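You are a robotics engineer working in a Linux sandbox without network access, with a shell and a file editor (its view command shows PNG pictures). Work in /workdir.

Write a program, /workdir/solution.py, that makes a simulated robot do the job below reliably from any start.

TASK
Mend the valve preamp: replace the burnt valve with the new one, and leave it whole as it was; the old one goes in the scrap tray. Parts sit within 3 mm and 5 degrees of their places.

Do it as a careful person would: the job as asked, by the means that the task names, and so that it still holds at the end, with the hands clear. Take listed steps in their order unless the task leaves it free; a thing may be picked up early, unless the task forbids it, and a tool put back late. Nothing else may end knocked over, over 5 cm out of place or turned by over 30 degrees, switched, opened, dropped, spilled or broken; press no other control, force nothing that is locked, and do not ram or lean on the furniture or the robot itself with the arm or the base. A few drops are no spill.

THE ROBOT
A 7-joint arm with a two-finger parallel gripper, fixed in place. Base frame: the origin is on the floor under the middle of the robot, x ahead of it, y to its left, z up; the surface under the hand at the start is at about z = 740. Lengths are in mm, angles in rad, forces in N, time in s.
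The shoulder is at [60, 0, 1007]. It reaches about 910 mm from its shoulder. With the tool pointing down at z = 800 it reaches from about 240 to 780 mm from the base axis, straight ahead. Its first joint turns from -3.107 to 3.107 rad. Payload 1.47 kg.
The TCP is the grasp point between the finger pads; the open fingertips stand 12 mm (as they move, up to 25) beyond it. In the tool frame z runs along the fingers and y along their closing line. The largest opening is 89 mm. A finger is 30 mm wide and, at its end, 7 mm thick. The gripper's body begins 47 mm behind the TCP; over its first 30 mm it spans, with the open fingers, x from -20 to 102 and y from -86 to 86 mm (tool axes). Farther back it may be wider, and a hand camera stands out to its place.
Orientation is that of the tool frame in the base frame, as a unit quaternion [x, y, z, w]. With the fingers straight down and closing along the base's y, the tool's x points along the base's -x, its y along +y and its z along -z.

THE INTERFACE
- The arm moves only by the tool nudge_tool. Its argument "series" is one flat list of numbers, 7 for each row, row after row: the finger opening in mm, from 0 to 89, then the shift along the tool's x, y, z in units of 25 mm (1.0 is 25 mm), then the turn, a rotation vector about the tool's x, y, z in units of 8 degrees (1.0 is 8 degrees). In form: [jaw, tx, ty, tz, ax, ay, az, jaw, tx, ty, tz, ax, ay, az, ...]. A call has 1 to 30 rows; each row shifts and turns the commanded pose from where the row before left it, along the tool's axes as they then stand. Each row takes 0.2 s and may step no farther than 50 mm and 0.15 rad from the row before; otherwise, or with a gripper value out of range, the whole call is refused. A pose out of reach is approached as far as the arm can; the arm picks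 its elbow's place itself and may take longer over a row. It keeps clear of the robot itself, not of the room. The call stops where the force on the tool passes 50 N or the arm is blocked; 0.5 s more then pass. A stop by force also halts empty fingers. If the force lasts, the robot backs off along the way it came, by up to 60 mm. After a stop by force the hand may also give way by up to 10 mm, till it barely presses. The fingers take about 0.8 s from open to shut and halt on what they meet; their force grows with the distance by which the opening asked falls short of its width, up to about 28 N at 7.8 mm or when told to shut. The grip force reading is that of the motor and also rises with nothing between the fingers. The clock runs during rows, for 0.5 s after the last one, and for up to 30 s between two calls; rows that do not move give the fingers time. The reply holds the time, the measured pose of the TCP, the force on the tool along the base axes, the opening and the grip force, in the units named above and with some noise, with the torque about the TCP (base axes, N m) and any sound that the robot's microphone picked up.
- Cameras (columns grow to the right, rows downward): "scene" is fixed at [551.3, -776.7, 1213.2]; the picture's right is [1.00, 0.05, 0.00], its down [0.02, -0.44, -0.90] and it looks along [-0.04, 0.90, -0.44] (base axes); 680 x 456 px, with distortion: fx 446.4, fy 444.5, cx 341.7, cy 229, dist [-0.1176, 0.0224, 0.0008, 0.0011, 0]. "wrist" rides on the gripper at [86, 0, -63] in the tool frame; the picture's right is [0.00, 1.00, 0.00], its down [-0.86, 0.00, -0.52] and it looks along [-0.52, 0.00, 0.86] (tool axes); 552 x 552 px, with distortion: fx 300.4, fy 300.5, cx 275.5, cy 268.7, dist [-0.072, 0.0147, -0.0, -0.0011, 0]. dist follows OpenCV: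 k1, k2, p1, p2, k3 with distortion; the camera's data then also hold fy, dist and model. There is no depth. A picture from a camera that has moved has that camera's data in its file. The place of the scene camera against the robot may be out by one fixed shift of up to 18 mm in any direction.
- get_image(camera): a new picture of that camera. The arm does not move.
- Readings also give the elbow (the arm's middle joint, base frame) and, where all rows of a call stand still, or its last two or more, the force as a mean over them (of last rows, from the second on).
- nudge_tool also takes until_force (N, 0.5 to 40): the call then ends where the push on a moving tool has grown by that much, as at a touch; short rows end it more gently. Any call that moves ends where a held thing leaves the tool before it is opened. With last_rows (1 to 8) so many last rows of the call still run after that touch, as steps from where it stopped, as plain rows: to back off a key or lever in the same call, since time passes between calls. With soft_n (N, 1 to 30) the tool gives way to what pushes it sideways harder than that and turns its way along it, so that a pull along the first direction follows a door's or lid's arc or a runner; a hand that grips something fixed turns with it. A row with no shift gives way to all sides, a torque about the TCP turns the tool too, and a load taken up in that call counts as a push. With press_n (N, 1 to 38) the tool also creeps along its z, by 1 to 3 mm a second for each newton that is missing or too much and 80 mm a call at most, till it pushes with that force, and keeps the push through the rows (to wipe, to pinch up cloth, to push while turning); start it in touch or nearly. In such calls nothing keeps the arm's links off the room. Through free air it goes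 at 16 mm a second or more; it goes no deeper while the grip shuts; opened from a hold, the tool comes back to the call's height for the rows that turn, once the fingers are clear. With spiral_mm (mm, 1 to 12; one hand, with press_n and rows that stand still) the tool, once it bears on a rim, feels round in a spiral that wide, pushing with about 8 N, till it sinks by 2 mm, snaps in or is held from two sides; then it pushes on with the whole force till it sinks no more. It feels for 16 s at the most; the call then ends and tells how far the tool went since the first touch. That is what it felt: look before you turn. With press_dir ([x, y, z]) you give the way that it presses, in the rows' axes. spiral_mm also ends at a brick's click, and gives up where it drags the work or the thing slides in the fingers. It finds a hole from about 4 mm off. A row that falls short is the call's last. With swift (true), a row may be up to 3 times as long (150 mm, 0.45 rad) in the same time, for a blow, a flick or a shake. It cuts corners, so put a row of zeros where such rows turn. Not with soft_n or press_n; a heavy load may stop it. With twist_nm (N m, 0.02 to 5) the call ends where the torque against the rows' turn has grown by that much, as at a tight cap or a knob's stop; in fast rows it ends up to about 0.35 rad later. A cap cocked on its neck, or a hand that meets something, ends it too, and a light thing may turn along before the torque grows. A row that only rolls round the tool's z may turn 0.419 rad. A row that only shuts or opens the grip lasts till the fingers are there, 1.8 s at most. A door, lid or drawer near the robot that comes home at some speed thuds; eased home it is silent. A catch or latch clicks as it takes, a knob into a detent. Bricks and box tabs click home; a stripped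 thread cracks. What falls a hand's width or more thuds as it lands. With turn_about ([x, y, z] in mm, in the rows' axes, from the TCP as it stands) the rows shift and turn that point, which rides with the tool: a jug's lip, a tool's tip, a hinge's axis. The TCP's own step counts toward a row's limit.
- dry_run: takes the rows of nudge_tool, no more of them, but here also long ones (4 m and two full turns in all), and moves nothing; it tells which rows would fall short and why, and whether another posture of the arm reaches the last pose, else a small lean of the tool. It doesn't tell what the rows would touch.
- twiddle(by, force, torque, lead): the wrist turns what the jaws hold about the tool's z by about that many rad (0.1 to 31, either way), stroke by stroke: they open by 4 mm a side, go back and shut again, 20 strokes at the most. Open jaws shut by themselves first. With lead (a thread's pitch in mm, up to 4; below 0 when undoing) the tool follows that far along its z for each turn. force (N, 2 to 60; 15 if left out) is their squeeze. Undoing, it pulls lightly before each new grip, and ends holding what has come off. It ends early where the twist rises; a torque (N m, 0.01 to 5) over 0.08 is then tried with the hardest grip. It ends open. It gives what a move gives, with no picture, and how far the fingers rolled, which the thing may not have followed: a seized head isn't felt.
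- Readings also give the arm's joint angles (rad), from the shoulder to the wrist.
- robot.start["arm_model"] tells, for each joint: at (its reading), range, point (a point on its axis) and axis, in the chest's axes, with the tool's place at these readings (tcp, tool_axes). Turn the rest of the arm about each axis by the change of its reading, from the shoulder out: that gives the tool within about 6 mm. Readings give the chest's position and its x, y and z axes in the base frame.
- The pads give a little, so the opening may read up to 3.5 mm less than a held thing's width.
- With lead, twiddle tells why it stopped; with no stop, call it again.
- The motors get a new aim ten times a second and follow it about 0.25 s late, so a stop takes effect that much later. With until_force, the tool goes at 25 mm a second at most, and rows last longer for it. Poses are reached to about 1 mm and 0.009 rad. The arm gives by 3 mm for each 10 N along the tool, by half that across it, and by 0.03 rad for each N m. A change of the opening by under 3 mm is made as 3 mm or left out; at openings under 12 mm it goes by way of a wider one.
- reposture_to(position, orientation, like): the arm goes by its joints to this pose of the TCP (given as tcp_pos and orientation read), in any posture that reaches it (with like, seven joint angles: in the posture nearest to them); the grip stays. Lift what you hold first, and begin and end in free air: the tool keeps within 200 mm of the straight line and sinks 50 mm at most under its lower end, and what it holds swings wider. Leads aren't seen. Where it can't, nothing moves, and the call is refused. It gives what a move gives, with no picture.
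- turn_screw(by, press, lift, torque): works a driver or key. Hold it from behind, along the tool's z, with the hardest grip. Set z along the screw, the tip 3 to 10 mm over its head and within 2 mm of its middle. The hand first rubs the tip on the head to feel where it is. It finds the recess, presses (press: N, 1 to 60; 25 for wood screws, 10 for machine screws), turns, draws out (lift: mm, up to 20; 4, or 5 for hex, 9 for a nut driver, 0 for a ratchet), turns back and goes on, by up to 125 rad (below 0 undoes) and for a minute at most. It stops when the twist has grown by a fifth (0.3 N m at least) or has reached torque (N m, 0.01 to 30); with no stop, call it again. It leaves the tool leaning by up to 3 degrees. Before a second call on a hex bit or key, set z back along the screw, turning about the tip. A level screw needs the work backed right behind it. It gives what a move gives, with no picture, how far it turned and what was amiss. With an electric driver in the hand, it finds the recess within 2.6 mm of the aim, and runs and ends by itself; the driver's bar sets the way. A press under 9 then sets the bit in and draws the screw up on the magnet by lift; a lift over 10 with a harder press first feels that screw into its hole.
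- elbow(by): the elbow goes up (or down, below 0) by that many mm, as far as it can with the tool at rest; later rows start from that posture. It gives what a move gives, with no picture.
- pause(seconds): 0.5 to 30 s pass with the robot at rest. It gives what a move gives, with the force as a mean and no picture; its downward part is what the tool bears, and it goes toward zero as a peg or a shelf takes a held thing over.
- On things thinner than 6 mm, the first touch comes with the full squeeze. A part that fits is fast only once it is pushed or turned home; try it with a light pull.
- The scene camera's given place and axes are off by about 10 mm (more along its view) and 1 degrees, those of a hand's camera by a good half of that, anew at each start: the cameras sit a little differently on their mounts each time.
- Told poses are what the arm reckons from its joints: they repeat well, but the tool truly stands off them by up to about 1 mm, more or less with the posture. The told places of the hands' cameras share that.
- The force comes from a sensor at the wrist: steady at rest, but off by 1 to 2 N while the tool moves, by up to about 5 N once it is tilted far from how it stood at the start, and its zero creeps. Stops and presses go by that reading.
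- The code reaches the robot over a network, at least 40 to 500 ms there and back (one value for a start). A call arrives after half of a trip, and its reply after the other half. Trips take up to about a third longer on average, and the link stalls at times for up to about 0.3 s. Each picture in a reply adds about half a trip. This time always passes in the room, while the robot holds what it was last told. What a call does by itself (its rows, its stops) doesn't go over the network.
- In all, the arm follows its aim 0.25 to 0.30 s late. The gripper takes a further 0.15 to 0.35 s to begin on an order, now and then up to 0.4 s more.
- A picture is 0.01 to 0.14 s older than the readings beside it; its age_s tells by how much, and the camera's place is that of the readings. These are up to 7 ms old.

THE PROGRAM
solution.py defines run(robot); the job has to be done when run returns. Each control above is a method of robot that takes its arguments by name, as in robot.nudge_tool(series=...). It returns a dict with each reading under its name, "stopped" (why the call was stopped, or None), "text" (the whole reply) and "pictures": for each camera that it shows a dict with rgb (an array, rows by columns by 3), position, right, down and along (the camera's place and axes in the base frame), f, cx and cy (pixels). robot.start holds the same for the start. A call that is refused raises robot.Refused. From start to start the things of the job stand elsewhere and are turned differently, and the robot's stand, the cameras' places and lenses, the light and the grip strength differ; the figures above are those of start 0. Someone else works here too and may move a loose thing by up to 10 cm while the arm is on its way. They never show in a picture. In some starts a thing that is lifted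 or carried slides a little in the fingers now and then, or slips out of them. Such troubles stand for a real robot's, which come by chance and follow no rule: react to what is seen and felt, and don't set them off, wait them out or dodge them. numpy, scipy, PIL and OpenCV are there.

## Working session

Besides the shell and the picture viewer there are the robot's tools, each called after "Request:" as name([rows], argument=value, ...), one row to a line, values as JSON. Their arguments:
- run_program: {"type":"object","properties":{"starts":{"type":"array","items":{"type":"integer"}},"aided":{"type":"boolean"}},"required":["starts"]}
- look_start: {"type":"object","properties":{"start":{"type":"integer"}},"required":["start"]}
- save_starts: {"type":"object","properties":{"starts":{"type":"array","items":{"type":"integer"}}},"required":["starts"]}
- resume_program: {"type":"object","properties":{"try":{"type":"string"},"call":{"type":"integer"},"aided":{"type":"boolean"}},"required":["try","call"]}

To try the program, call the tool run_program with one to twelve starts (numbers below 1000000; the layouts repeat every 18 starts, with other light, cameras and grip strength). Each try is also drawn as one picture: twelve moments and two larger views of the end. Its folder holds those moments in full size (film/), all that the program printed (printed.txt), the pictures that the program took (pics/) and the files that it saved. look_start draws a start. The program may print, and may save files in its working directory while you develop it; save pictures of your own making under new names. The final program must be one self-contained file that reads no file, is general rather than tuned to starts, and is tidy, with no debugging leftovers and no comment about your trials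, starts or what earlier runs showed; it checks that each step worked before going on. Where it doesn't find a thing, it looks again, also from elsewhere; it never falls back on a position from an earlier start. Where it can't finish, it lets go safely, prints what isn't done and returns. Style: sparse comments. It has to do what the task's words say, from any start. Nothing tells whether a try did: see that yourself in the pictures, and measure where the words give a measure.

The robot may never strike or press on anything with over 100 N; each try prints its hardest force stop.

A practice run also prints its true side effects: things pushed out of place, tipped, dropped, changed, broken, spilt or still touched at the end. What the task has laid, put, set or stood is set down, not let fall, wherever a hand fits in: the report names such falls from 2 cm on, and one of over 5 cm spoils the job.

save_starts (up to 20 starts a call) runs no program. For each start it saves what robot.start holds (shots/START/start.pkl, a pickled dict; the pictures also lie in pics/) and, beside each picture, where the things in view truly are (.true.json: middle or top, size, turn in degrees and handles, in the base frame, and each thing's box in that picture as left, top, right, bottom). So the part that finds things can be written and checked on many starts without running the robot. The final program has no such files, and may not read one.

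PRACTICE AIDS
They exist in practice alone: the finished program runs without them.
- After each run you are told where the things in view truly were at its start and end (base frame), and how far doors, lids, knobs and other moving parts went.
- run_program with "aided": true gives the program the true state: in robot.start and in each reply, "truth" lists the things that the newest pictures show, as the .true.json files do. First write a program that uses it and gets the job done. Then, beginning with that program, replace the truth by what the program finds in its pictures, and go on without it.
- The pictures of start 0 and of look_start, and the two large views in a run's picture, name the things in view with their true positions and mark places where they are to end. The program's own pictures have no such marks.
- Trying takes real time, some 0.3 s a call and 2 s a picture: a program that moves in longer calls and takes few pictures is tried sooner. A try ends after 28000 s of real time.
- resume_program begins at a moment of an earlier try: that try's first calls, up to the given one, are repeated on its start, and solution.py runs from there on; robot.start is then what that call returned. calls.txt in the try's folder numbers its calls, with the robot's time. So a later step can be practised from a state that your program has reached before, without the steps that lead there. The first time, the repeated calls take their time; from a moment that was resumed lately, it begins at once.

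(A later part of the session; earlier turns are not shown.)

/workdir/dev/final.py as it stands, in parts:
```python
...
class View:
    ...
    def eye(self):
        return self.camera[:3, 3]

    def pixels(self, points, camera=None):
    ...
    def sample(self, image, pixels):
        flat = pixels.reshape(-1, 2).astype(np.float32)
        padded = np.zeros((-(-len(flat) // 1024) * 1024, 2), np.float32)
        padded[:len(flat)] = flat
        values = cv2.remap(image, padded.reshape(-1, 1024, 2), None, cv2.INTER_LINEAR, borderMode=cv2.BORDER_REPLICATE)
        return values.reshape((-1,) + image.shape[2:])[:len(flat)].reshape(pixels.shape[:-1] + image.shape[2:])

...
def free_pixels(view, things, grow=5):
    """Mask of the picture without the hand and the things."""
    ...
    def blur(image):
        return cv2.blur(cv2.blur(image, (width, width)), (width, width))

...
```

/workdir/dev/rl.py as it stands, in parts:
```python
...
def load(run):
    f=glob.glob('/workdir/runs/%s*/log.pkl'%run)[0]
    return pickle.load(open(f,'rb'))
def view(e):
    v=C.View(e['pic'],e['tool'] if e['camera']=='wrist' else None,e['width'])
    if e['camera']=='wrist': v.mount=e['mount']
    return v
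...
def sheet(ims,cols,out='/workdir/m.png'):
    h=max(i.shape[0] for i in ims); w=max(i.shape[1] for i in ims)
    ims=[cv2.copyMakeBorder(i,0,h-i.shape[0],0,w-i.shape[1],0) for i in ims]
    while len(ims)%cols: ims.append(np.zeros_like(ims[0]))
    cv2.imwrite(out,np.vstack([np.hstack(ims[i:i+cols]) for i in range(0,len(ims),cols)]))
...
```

Request:
run_program(starts=[1,2,3,4,5,6], aided=true)

```text
start 1: the program ran to its end; ended at 335 s after 199 calls; force stops 0; side effects: valve guard is still touched; picture: runs/017_start1/film.png
truly, at the start (base frame, mm): valve preamp middle [396.0, 313.0, 792.0], turned -37.0 degrees; new valve middle [478.0, 116.0, 755.0], turned 38.0 degrees; shield can middle [349.0, 333.0, 843.0], turned -37.0 degrees; guard cage middle [349.0, 333.0, 855.0], turned -37.0 degrees; scrap tray top [471.0, -36.0, 744.0], turned -97.0 degrees
truly, at the end (base frame, mm): valve preamp middle [396.0, 313.0, 792.0], turned -37.0 degrees; new valve middle [590.0, 371.0, 788.0], turned -68.0 degrees; shield can middle [349.0, 333.0, 843.0], turned -37.0 degrees; guard cage middle [87.0, 497.0, 945.0], turned -37.0 degrees; scrap tray top [471.0, -36.0, 744.0], turned -97.0 degrees
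 0.61 (first 0.61) moved [-0.2 -0.  -0.1] rot [0. 0. 0.] middle [ 88.8 494.7 846.4] | truth [86.0, 500.0, 853.0] yaw -37.0 tilt 4 [0.8s]
== lower() t=246 call 142
   !! lower(): nothing bears the cage
   !! park(cage): nothing bears the cage
== recover(cage) t=255 call 146
== park(cage) t=257 call 147
   plan(cage,table) tilt -4 spin 150 target [ 88.6 493.8 740. ] yaw -36.8 tilt 0.0 [0.1s]
      [149] picture #21
   follow() share 0.65 (first 0.65) moved [-0.3  0.4  0.1] rot [ 0.1  0.1 -0.1] middle [ 88.1 494.4 846. ] | truth [86.0, 500.0, 853.0] yaw -37.0 tilt 4 [0.8s]
== lower() t=258 call 149
   !! lower(): nothing bears the cage
   !! park(cage): nothing bears the cage
== recover(cage) t=272 call 157
== park(cage) t=274 call 158
   plan(cage,table) tilt -4 spin 150 target [ 88.6 493.8 740. ] yaw -36.8 tilt 0.0 [0.1s]
      [160] picture #22
   follow() share 0.73 (first 0.59) moved [-7.5  4.2 -4.1] rot [2.4 4.3 0.1] middle [ 87.9 497.  842.2] | truth [86.0, 499.0, 852.0] yaw -37.0 tilt 4 [0.7s]
== lower() t=275 call 160
   !! lower(): nothing bears the cage
   !! park(cage): nothing bears the cage
== recover(cage) t=283 call 164
== park(cage) t=285 call 165
   plan(cage,table) tilt 1 spin 150 target [ 88.6 493.8 740. ] yaw -36.8 tilt 0.0 [0.1s]
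      [167] picture #23
   follow() share 0.60 (first 0.60) moved [-0.3  0.  -0.1] rot [ 0.1  0.2 -0.2] middle [ 88.6 494.2 846. ] | truth [87.0, 497.0, 856.0] yaw -37.0 tilt 1 [0.7s]
== lower() t=286 call 167
   !! lower(): nothing bears the cage
   !! park(cage): nothing bears the cage
== recover(cage) t=299 call 175
== park(cage) t=301 call 176
   plan(cage,table) tilt 1 spin 151 target [ 88.6 493.8 740. ] yaw -36.8 tilt 0.0 [0.1s]
      [178] picture #24
   follow() share 0.59 (first 0.59) moved [ 0.4 -0.2 -0.1] rot [-0.1 -0.2 -0.2] middle [ 88.4 494.2 845.9] | truth [87.0, 497.0, 857.0] yaw -37.0 tilt 1 [0.8s]
== lower() t=302 call 178
   !! lower(): nothing bears the cage
   !! park(cage): nothing bears the cage
== recover(cage) t=315 call 186
== park(cage) t=317 call 187
   plan(cage,table) tilt 1 spin 151 target [ 88.6 493.8 740. ] yaw -36.8 tilt 0.0 [0.1s]
      [189] picture #25
   follow() share 0.57 (first 0.57) moved [-0.1 -0.2 -0.1] rot [0.  0.1 0.1] middle [ 88.3 494.4 845.4] | truth [87.0, 498.0, 856.0] yaw -37.0 tilt 1 [0.8s]
== lower() t=318 call 189
   !! lower(): nothing bears the cage
   !! park(cage): nothing bears the cage
== recover(cage) t=331 call 197
END t=335 calls 199 pics 26 cpu 35

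start 2: the program ran to its end; ended at 499 s after 312 calls; force stops 0; side effects: none; picture: runs/017_start2/film.png
truly, at the start (base frame, mm): valve preamp middle [433.0, 78.0, 792.0], turned -122.0 degrees; new valve middle [453.0, 258.0, 755.0], turned -27.0 degrees; shield can middle [450.0, 127.0, 843.0], turned -122.0 degrees; guard cage middle [450.0, 127.0, 855.0], turned -122.0 degrees; scrap tray top [517.0, -191.0, 744.0], turned -65.0 degrees; scrap tray middle [517.0, -191.0, 752.0], turned -65.0 degrees
truly, at the end (base frame, mm): valve preamp middle [433.0, 78.0, 792.0], turned -122.0 degrees; shield can middle [450.0, 127.0, 843.0], turned -122.0 degrees; guard cage middle [450.0, 127.0, 855.0], turned -122.0 degrees; burnt valve middle [512.0, -189.0, 759.0], turned 174.0 degrees; scrap tray top [517.0, -191.0, 744.0], turned -65.0 degrees; valve holder middle [590.0, 270.0, 751.0], turned -90.0 degrees
n) True share 0.95 moved [0.2 0.3 1.2] 0.0 [0.0s]
   plan(can,preamp) tilt -0 spin 15 target [449.7 128.2 801.7] yaw -122.4 tilt 0.0 [0.0s]
      [249] picture #40
   follow() share 0.77 (first 0.77) moved [ 0.  -0.4  0.6] rot [-0.   0.2 -0. ] middle [449.1 127.8 954.1] | truth [449.0, 127.0, 952.0] yaw -122.0 tilt 0 [0.7s]
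   confirm(preamp) True share 0.85 moved [-0.2 -1.6 -0.2] 0.1 [0.0s]
== lower() t=405 call 249
      [261] nudge_tool [450.4 126.7 891.4] F [ 0.  -0.8  0.2] w 40.4 heard None | stopped in row 6: the force on the tool changed by as much as was aske
      [268] nudge_tool [451.6 127.3 891.4] F [ 0.3 -0.4 -0.5] w 40.4 heard None | stopped in row 5: the force on the tool changed by as much as was aske
      [274] nudge_tool [450.7 127.9 877.8] F [-0.6 -0.7  0.9] w 40.4 heard None | stopped in row 12: the force on the tool changed by as much as was ask
   release(preamp) can [450.3 127.9 802.9] yaw -122.5 tilt 0.1 [0.0s]
== push_home(can) t=441 call 276
      [280] nudge_tool [449.8 126.9 912.9] F [ 0.3 -0.6  0.8] w 19.9 heard None | stopped in row 6: the force on the tool changed by as much as was aske
      [281] nudge_tool [450.5 126.9 911.7] F [-0.6 -0.8  1.4] w 19.9 heard snap | stopped in row 14: the force on the tool changed by as much as was ask
== put_in(cage) t=452 call 283
   plan(cage,preamp) tilt -0 spin 45 target [449.5 126.6 795.6] yaw -122.2 tilt 0.0 [0.2s]
== pick(cage) t=452 call 283
      [286] picture #41
   confirm(cage) True share 0.69 moved [ 0.  -0.1 -0.3] -0.2 [0.0s]
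   plan(cage,preamp) tilt 0 spin 45 target [449.5 126.6 795.6] yaw -122.2 tilt 0.0 [0.0s]
      [295] picture #42
   follow() share 0.55 (first 0.55) moved [ 0.3 -0.2  0.4] rot [-0.1  0.1 -0.1] middle [449.4 126.5 977. ] | truth [450.0, 126.0, 977.0] yaw -122.0 tilt 0 [0.7s]
   confirm(preamp) True share 0.85 moved [-0.4  0.7  0.1] 0.5 [0.0s]
== lower() t=468 call 295
      [301] nudge_tool [449.9 127.7 924.3] F [-0.4 -0.6  0.2] w 25.6 heard None | stopped in row 9: the force on the tool changed by as much as was aske
   release(preamp) cage [449.3 127.3 795.3] yaw -121.9 tilt 0.2 [0.0s]
== push_home(cage) t=485 call 303
      [307] nudge_tool [449.8 127.3 941.9] F [ 0.1 -0.6  0.2] w 0.0 heard None | stopped in row 7: the force on the tool changed by as much as was aske
      [308] nudge_tool [450.1 127.2 940.9] F [ 0.2 -0.4 -0.3] w 0.0 heard snap | stopped in row 15: the force on the tool changed by as much as was ask
END t=498 calls 311 pics 43 cpu 50

start 3: the program ran to its end; ended at 685 s after 499 calls; force stops 0; side effects: none; picture: runs/017_start3/film.png
truly, at the start (base frame, mm): valve preamp middle [369.0, 527.0, 792.0], turned -46.0 degrees; new valve middle [194.0, 710.0, 755.0], turned 72.0 degrees; shield can middle [326.0, 555.0, 843.0], turned -46.0 degrees; guard cage middle [326.0, 555.0, 855.0], turned -46.0 degrees; scrap tray top [639.0, 385.0, 744.0], turned -30.0 degrees; scrap tray middle [639.0, 385.0, 752.0], turned -30.0 degrees
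truly, at the end (base frame, mm): valve preamp middle [369.0, 527.0, 792.0], turned -46.0 degrees; shield can middle [326.0, 555.0, 843.0], turned -51.0 degrees; guard cage middle [326.0, 555.0, 855.0], turned -46.0 degrees; burnt valve middle [638.0, 385.0, 759.0], turned 50.0 degrees; scrap tray top [639.0, 385.0, 744.0], turned -30.0 degrees; valve holder middle [298.0, 747.0, 751.0], turned -45.0 degrees
as was aske
      [422] nudge_tool [326.8 557.2 928.9] F [-0.7  0.  -0.4] w 25.6 heard None | stopped in row 6: the force on the tool changed by as much as was aske
      [429] nudge_tool [325.4 557.1 928.8] F [-0.3 -0.3 -0.3] w 25.6 heard None | stopped in row 6: the force on the tool changed by as much as was aske
      [436] nudge_tool [325.5 555.6 928.6] F [-0.3 -0.4  0.2] w 25.6 heard None | stopped in row 7: the force on the tool changed by as much as was aske
      [440] nudge_tool [325.1 553.5 930.5] F [-0.2 -0.1  0.1] w 25.6 heard None | stopped in row 6: the force on the tool changed by as much as was aske
      [447] nudge_tool [325.2 552.6 930. ] F [ 0.1 -1.  -0.6] w 25.6 heard None | stopped in row 7: the force on the tool changed by as much as was aske
      [450] nudge_tool [326.  551.8 929.8] F [ 0.4 -0.3 -0.7] w 25.6 heard None | stopped in row 6: the force on the tool changed by as much as was aske
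      [457] nudge_tool [328.1 551.  929.8] F [ 0.  -0.3 -0.2] w 25.6 heard None | stopped in row 6: the force on the tool changed by as much as was aske
      [464] nudge_tool [329.4 551.7 930. ] F [ 0.  -0.7 -0.2] w 25.6 heard None | stopped in row 6: the force on the tool changed by as much as was aske
      [468] nudge_tool [329.8 553.  929.6] F [ 0.7  0.3 -1.6] w 25.6 heard None | stopped in row 6: the force on the tool changed by as much as was aske
   !! lower(): the cage does not go down
   !! put_in(cage): the cage does not go down
== recover(cage) t=643 call 468
== put_in(cage) t=645 call 469
   plan(cage,preamp) tilt -0 spin 15 target [326.6 554.3 794.5] yaw -45.7 tilt 0.0 [0.0s]
      [473] picture #32
   follow() share 0.78 (first 0.43) moved [-1.2 -0.5 -0.3] rot [0.  0.4 5.1] middle [326.2 554.4 975.2] | truth [325.0, 555.0, 975.0] yaw -40.0 tilt 1 [0.8s]
   confirm(preamp) True share 0.84 moved [ 0.1 -0.1  0.1] -0.1 [0.1s]
== lower() t=648 call 473
      [487] nudge_tool [327.9 554.2 925. ] F [ 0.3 -0.8  0. ] w 25.6 heard None | stopped in row 9: the force on the tool changed by as much as was aske
   release(preamp) cage [326.5 555.  796. ] yaw -45.7 tilt 0.3 [0.0s]
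== push_home(cage) t=671 call 489
      [493] nudge_tool [326.8 554.3 941.6] F [0.2 0.1 0. ] w 0.0 heard None | stopped in row 6: the force on the tool changed by as much as was aske
      [494] nudge_tool [327.  554.6 940.4] F [-0.5 -1.3  1. ] w 0.0 heard snap | stopped in row 20: the force on the tool changed by as much as was ask
END t=685 calls 497 pics 33 cpu 41

start 4: the program ran to its end; ended at 410 s after 246 calls; force stops 0; side effects: none; picture: runs/017_start4/film.png
truly, at the start (base frame, mm): valve preamp middle [321.0, 375.0, 792.0], turned -49.0 degrees; new valve middle [144.0, 475.0, 755.0], turned -151.0 degrees; shield can middle [280.0, 405.0, 843.0], turned -49.0 degrees; guard cage middle [280.0, 405.0, 855.0], turned -49.0 degrees; scrap tray top [579.0, 423.0, 744.0], turned -13.0 degrees; scrap tray middle [579.0, 423.0, 752.0], turned -13.0 degrees
truly, at the end (base frame, mm): valve preamp middle [321.0, 375.0, 792.0], turned -49.0 degrees; shield can middle [280.0, 405.0, 843.0], turned -50.0 degrees; guard cage middle [280.0, 405.0, 855.0], turned -49.0 degrees; burnt valve middle [577.0, 418.0, 759.0], turned -102.0 degrees; scrap tray top [579.0, 423.0, 744.0], turned -13.0 degrees; scrap tray middle [579.0, 423.0, 752.0], turned -13.0 degrees; valve holder middle [262.0, 715.0, 751.0], turned -45.0 degrees
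, 951.0] yaw -49.0 tilt 0 [0.7s]
   confirm(preamp) True share 0.70 moved [-0.  -0.1  0. ] -0.1 [0.0s]
== lower() t=287 call 164
      [177] nudge_tool [279.7 406.1 891. ] F [-0.1 -0.2  0.3] w 40.5 heard None | stopped in row 6: the force on the tool changed by as much as was aske
      [184] nudge_tool [281.1 406.7 891.2] F [-1.5 -1.   0.3] w 40.5 heard None | stopped in row 5: the force on the tool changed by as much as was aske
      [189] nudge_tool [280.1 407.3 891.3] F [-0.2 -0.3  0.4] w 40.5 heard None | stopped in row 6: the force on the tool changed by as much as was aske
      [193] nudge_tool [278.9 407.8 891.6] F [ 0.1  0.  -0.1] w 40.5 heard None | stopped in row 6: the force on the tool changed by as much as was aske
      [200] nudge_tool [278.4 405.9 877.5] F [ 0.1 -0.3  0.9] w 40.5 heard None | stopped in row 13: the force on the tool changed by as much as was ask
   release(preamp) can [278.9 405.9 802.3] yaw -50.0 tilt 0.1 [0.0s]
== push_home(can) t=339 call 202
      [207] nudge_tool [280.5 406.3 912.3] F [ 0.1 -0.1  0.4] w 20.5 heard None | stopped in row 6: the force on the tool changed by as much as was aske
      [208] nudge_tool [280.7 406.4 911.2] F [-0.2 -0.5  0.8] w 20.5 heard snap | stopped in row 16: the force on the tool changed by as much as was ask
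== put_in(cage) t=352 call 210
   plan(cage,preamp) tilt -0 spin 45 target [280.1 405.9 794.3] yaw -49.6 tilt 0.0 [0.2s]
== pick(cage) t=352 call 210
      [213] picture #22
   confirm(cage) True share 0.76 moved [0.  0.8 0. ] -0.1 [0.0s]
   plan(cage,preamp) tilt 0 spin 45 target [280.1 405.9 794.3] yaw -49.6 tilt 0.0 [0.0s]
      [222] picture #23
   follow() share 0.76 (first 0.76) moved [-0.7 -0.6  0. ] rot [-0.   0.1  0. ] middle [279.3 406.5 975.1] | truth [281.0, 406.0, 975.0] yaw -50.0 tilt 0 [0.8s]
   confirm(preamp) True share 0.69 moved [-2.5 -0.8  0. ] 1.5 [0.0s]
== lower() t=371 call 222
      [236] nudge_tool [279.  405.1 924.1] F [0.3 0.  0.4] w 25.5 heard None | stopped in row 8: the force on the tool changed by as much as was aske
   release(preamp) cage [278.2 405.4 795.4] yaw -48.3 tilt 0.1 [0.0s]
== push_home(cage) t=396 call 238
      [242] nudge_tool [277.4 405.4 941.2] F [ 0.1 -0.2  0.4] w 0.0 heard None | stopped in row 6: the force on the tool changed by as much as was aske
      [243] nudge_tool [277.7 405.8 940.2] F [0.3 0.1 0.5] w 0.0 heard snap | stopped in row 15: the force on the tool changed by as much as was ask
END t=409 calls 246 pics 24 cpu 33

start 5: the program ran to its end; ended at 120 s after 73 calls; force stops 0; side effects: none; picture: runs/017_start5/film.png
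truly, at the start (base frame, mm): valve preamp middle [239.0, 589.0, 792.0], turned -41.0 degrees; new valve middle [436.0, 493.0, 755.0], turned -103.0 degrees; shield can middle [194.0, 613.0, 843.0], turned -41.0 degrees; guard cage middle [194.0, 613.0, 855.0], turned -41.0 degrees; scrap tray top [559.0, 354.0, 744.0], turned -58.0 degrees; scrap tray middle [559.0, 354.0, 752.0], turned -58.0 degrees
truly, at the end (base frame, mm): valve preamp middle [239.0, 589.0, 792.0], turned -41.0 degrees; new valve middle [368.0, 678.0, 788.0], turned -59.0 degrees; shield can middle [194.0, 613.0, 843.0], turned -41.0 degrees; guard cage middle [196.0, 594.0, 860.0], turned -40.0 degrees; valve holder middle [368.0, 679.0, 751.0], turned -45.0 degrees
 tilt 0.0 [0.4s]
== pick(cage) t=105 call 63
      [67] picture #13
   confirm(preamp) True share 0.80 moved [-0.2 -0.   0.4] -0.1 [0.0s]
      [72] nudge_tool [191.3 613.4 939.8] F [-0.4 -0.1 -1.9] w 25.7 heard pop | 
      [73] nudge_tool [ 191.5  612.3 1012.6] F [-0.1 -0.1 -0.4] w 0.0 heard None | stopped in row 7: the held thing left the tool; the commanded pose is 
   !! pick(cage): the cage has left the hand
   !! park(cage): the cage has left the hand
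== recover(cage) t=120 call 73
   !! recover(cage): lost
Traceback (most recent call last):
  File "solution.py", line 1366, in work
    step()
    ~~~~^^
  File "solution.py", line 1345, in <lambda>
    return name, lambda: self.park(name)
                         ~~~~~~~~~^^^^^^
  File "solution.py", line 1406, in g
    try: r = f(self, *a, **k)
             ~^^^^^^^^^^^^^^^
  File "solution.py", line 1243, in park
    self.transfer(name, self.upright_holds(name), "table", lambda G: [
    ~~~~~~~~~~~~~^^^^^^^^^^^^^^^^^^^^^^^^^^^^^^^^^^^^^^^^^^^^^^^^^^^^^
  File "solution.py", line 1225, in transfer
    self.pick(name, grasp)
    ~~~~~~~~~^^^^^^^^^^^^^
  File "solution.py", line 1406, in g
    try: r = f(self, *a, **k)
             ~^^^^^^^^^^^^^^^
  File "solution.py", line 1168, in pick
    arm.expect(arm.line(shifted(arm.aim, (self.lift_for(name, where) - 16) * UP), 12))
    ~~~~~~~~~~^^^^^^^^^^^^^^^^^^^^^^^^^^^^^^^^^^^^^^^^^^^^^^^^^^^^^^^^^^^^^^^^^^^^^^^^
  File "solution.py", line 802, in expect
    self.check_load()
    ~~~~~~~~~~~~~~~^^
  File "solution.py", line 799, in check_load
    raise Trouble(f"the {self.held} has left the hand")
<run_path>.Trouble: the cage has left the hand

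During handling of the above exception, another exception occurred:

Traceback (most recent call last):
  File "solution.py", line 1436, in run
    try: _run(STATE['spy'])
         ~~~~^^^^^^^^^^^^^^
  File "solution.py", line 1373, in run
    Job(robot).work()
    ~~~~~~~~~~~~~~~^^
  File "solution.py", line 1368, in work
    self.recover(name)
    ~~~~~~~~~~~~^^^^^^
  File "solution.py", line 1406, in g
    try: r = f(self, *a, **k)
             ~^^^^^^^^^^^^^^^
  File "solution.py", line 1331, in recover
    raise Trouble("lost")
<run_path>.Trouble: lost
END t=120 calls 73 pics 14 cpu 25

start 6: the program ran to its end; ended at 598 s after 368 calls; force stops 0; side effects: none; picture: runs/017_start6/film.png
truly, at the start (base frame, mm): valve preamp middle [612.0, 60.0, 792.0], turned -109.0 degrees; new valve middle [608.0, 316.0, 755.0], turned 34.0 degrees; shield can middle [617.0, 112.0, 843.0], turned -109.0 degrees; guard cage middle [617.0, 112.0, 855.0], turned -109.0 degrees; scrap tray top [833.0, -161.0, 744.0], turned -59.0 degrees
truly, at the end (base frame, mm): valve preamp middle [612.0, 60.0, 792.0], turned -109.0 degrees; shield can middle [617.0, 112.0, 843.0], turned -111.0 degrees; guard cage middle [617.0, 112.0, 855.0], turned -109.0 degrees; burnt valve middle [837.0, -157.0, 759.0], turned -139.0 degrees; scrap tray top [833.0, -161.0, 744.0], turned -59.0 degrees; valve holder middle [790.0, 320.0, 751.0], turned -90.0 degrees
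.4] F [-1.5  1.5  0.4] w 40.6 heard None | stopped in row 6: the force on the tool changed by as much as was aske
      [290] nudge_tool [620.9 110.3 891.1] F [-1.6  0.3 -0.2] w 40.6 heard None | stopped in row 6: the force on the tool changed by as much as was aske
      [297] nudge_tool [620.7 111.4 891.2] F [-2.4 -0.3  0.4] w 40.6 heard None | stopped in row 6: the force on the tool changed by as much as was aske
      [301] nudge_tool [619.5 112.8 891.2] F [-2.4 -0.8  0.2] w 40.6 heard None | stopped in row 6: the force on the tool changed by as much as was aske
      [308] nudge_tool [618.8 112.1 891.2] F [ 0.3 -0.3  0.7] w 40.6 heard None | stopped in row 6: the force on the tool changed by as much as was aske
      [315] nudge_tool [617.3 111.8 877.7] F [ 0.2 -0.2  0.2] w 40.6 heard None | stopped in row 12: the force on the tool changed by as much as was ask
   release(preamp) can [617.5 111.7 802. ] yaw -109.5 tilt 0.2 [0.0s]
== push_home(can) t=521 call 317
      [322] nudge_tool [618.  109.8 912.8] F [ 0.1 -0.4 -0.1] w 19.9 heard None | stopped in row 5: the force on the tool changed by as much as was aske
      [323] nudge_tool [618.5 110.2 911.6] F [-0.7 -0.5  0.8] w 19.5 heard snap | stopped in row 18: the force on the tool changed by as much as was ask
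== put_in(cage) t=535 call 325
   plan(cage,preamp) tilt -0 spin 15 target [618.2 109.8 794.3] yaw -109.5 tilt 0.0 [0.2s]
== pick(cage) t=535 call 325
      [328] picture #30
   confirm(cage) True share 0.91 moved [ 1.3 -1.7  0.1] -0.2 [0.0s]
   plan(cage,preamp) tilt -0 spin 15 target [618.2 109.8 794.3] yaw -109.5 tilt 0.0 [0.0s]
      [338] picture #31
   follow() share 0.66 (first 0.66) moved [-0.2 -0.3 -0. ] rot [-0.1  0.2 -0.1] middle [618.3 109.8 975.5] | truth [618.0, 111.0, 975.0] yaw -109.0 tilt 0 [0.6s]
   confirm(preamp) True share 0.77 moved [-0.6  0.4  0.2] 0.3 [0.0s]
== lower() t=554 call 338
      [352] nudge_tool [617.6 110.5 925.1] F [-0.4 -0.2 -0.2] w 26.1 heard None | stopped in row 9: the force on the tool changed by as much as was aske
   release(preamp) cage [617.7 110.8 795.3] yaw -109.4 tilt 0.3 [0.0s]
== push_home(cage) t=579 call 354
      [362] nudge_tool [617.9 110.2 941.9] F [-0.2 -0.1  0.1] w 0.0 heard None | stopped in row 6: the force on the tool changed by as much as was aske
      [363] nudge_tool [618.3 110.  940.8] F [-0.3  0.4 -0.9] w 0.0 heard snap | stopped in row 18: the force on the tool changed by as much as was ask
END t=598 calls 366 pics 32 cpu 38
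```

```bash
cd /workdir; for k in 1 2 3 4 5 6; do echo "--- $k"; grep -E '!!|False|calibrate|stripe|left the' runs/017_start$k/printed.txt | grep -v -E '!! (park|scrap|put_in|stand_up|lay_handy)' | cut -c1-150 | uniq | head -24; done
```

```text
--- 1
   calibrate() share 0.82 mount [ 2.4 -2.1 -6.5] [-0.7 -0.3  0.1] preamp [348.7 334.1 740. ] yaw -36.8 tilt 0.0 | truth [349.0, 333.0, 855.0] yaw -37.
   !! lower(): nothing bears the cage
--- 2
   calibrate() share 0.82 mount [-0.1 -2.8  4. ] [-0.   0.   0.6] preamp [448.7 127.2 740. ] yaw -122.0 tilt 0.0 | truth [450.0, 127.0, 855.0] yaw -12
   !! plan(new valve,holder): the hand cannot take the new valve to the holder
   stripe -7.1 contrast 1.06
   confirm(new valve) False share 0.28 moved [0. 0. 0.] 0.0 [0.0s]
   !! pick(new valve): the new valve is not where it was
   stripe -0.7 contrast 1.27
   confirm(new valve) False share 0.28 moved [0. 0. 0.] 0.0 [0.0s]
   !! pick(new valve): the new valve is not where it was
   stripe -0.5 contrast 1.36
   confirm(new valve) False share 0.23 moved [0. 0. 0.] 0.0 [0.0s]
   !! pick(new valve): the new valve is not where it was
   stripe -0.1 contrast 1.27
   confirm(new valve) False share 0.22 moved [0. 0. 0.] 0.0 [0.0s]
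   !! pick(new valve): the new valve is not where it was
   stripe -1.4 contrast 1.28
   stripe 2.6 contrast 1.42
   stripe -0.0 contrast 1.55
--- 3
   calibrate() share 0.84 mount [-1.9  3.9 -7.8] [ 0.4 -0.1 -0.4] preamp [326.6 554.2 740. ] yaw -45.9 tilt 0.0 | truth [326.0, 555.0, 855.0] yaw -46.
   !! plan(new valve,holder): the hand cannot take the new valve to the holder
   stripe 64.9 contrast 0.04
   stripe 119.2 contrast 0.03
   stripe 175.0 contrast 0.11
   stripe -3.9 contrast 1.55
   stripe -2.5 contrast 1.40
   !! lower(): the cage does not go down
--- 4
   calibrate() share 0.80 mount [ -0.2  14.1 -20.8] [0.1 0.  0.2] preamp [279.2 405.6 740. ] yaw -49.1 tilt 0.0 | truth [280.0, 405.0, 855.0] yaw -49.
   stripe -9.6 contrast 1.58
   stripe 0.5 contrast 1.48
--- 5
   calibrate() share 0.83 mount [-0.9 -1.6  3.2] [ 0.5  0.3 -0. ] preamp [192.2 612.4 740. ] yaw -41.1 tilt 0.0 | truth [194.0, 613.0, 855.0] yaw -41.
   !! plan(new valve,holder): the hand cannot take the new valve to the holder
      [73] nudge_tool [ 191.5  612.3 1012.6] F [-0.1 -0.1 -0.4] w 0.0 heard None | stopped in row 7: the held thing left the tool; the commanded pose 
   !! pick(cage): the cage has left the hand
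   !! recover(cage): lost
    raise Trouble(f"the {self.held} has left the hand")
<run_path>.Trouble: the cage has left the hand
--- 6
   calibrate() share 0.90 mount [ 1.1 -5.4 -0.6] [ 0.1 -0.2  0.3] preamp [617.7 109.9 740. ] yaw -109.3 tilt 0.0 | truth [617.0, 112.0, 855.0] yaw -10
   stripe 91.6 contrast 0.00
   stripe 109.8 contrast 0.12
   stripe -171.7 contrast 0.01
   stripe -5.4 contrast 1.57
   stripe -2.5 contrast 1.45
   stripe 0.3 contrast 1.42
```

View /workdir/runs/017_start1/film.png

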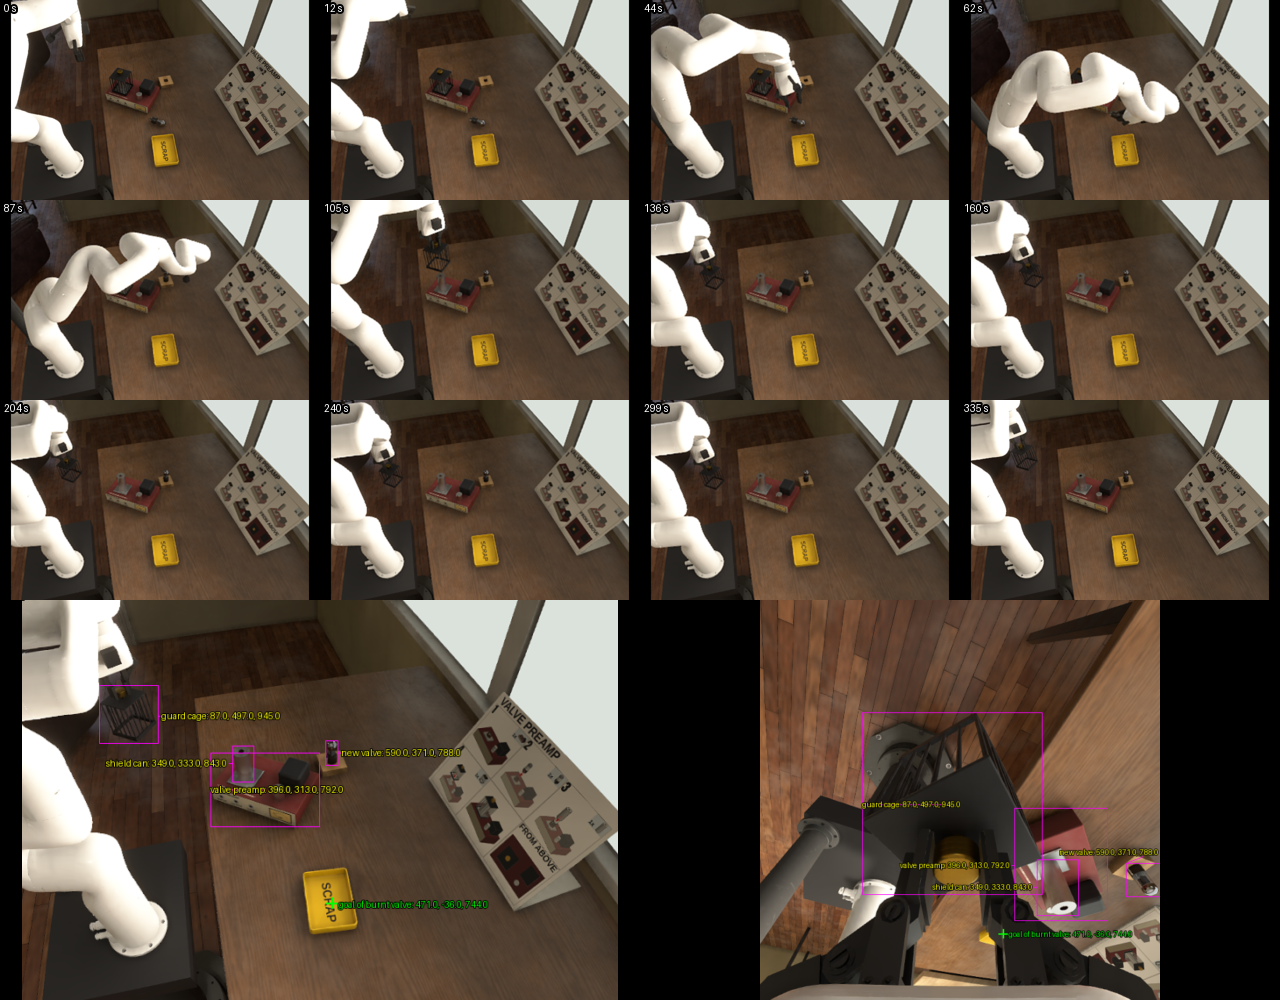

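```bash
cd /workdir/dev; cat > t13.py <<'E'
from rl import *
from scipy import ndimage
import time
ims=[]
for run in ['016_start0']+['017_start%d'%k for k in range(1,7)]:
    L=load(run); n=next(i for i,e in enumerate(L) if 'inspect_lying' in e['stack']); e=L[n]
    V=[view(x) for x in L[1:n]]
    for v in V: v.mount=e['mount']
    things=e['things']; t0=time.time()
    line=np.arange(-750,751,3.); grid=np.stack(np.meshgrid(60+line,line),-1); pts=np.dstack([grid,np.full(grid.shape[:2],740.)])
    tex=[];rgb=0;cnt=1e-6
    for v in V:
        uv=v.pixels(pts); free=C.free_pixels(v,things); seen=(v.sample(free,uv)>0.99)&((uv>2)&(uv<v.size-3)).all(2)
        px=np.linalg.norm(pts-v.eye,axis=2)**2/(v.eye[2]-740)/300
        seen&=px<5
        light=np.log(v.sample(v.smooth,uv).mean(2)+6); m=seen.astype(np.float32)
        b=lambda im,s: cv2.GaussianBlur(im*m,(0,0),s)/(cv2.GaussianBlur(m,(0,0),s)+1e-4)
        tex.append((np.clip(b(light,1)-b(light,4),-.05,.05)*m,m)); rgb=rgb+v.sample(v.smooth,uv)*m[...,None]; cnt=cnt+m
    num=0;den=1e-9;pairs=0
    for i in range(len(V)):
        for j in range(i):
            (a,ma),(b_,mb)=tex[i],tex[j]; m=ma*mb
            f=lambda im: cv2.blur(im*m,(21,21))
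            ncc=f(a*b_)/np.sqrt(np.maximum(f(a*a)*f(b_*b_),0)+1e-12); w=(f(m)>0.5)*m
            num=num+ncc*w; den=den+w
    score=num/den
    im=(rgb/cnt[...,None])[...,::-1].astype(np.uint8); s=cv2.applyColorMap((np.clip(score,0,1)*255).astype(np.uint8),cv2.COLORMAP_JET); s[den<0.5]=0
    ims+=[im[::-1,150:],s[::-1,150:]]; print(run,len(V),time.time()-t0)
sheet(ims,6)
E
rm -f ../m.png; python3 t13.py
```

```text
016_start0 6 0.24501967430114746
017_start1 6 0.23978900909423828
017_start2 6 0.22877955436706543
017_start3 6 0.23589110374450684
017_start4 6 0.2362048625946045
017_start5 6 0.230088472366333
017_start6 6 0.22908544540405273
```

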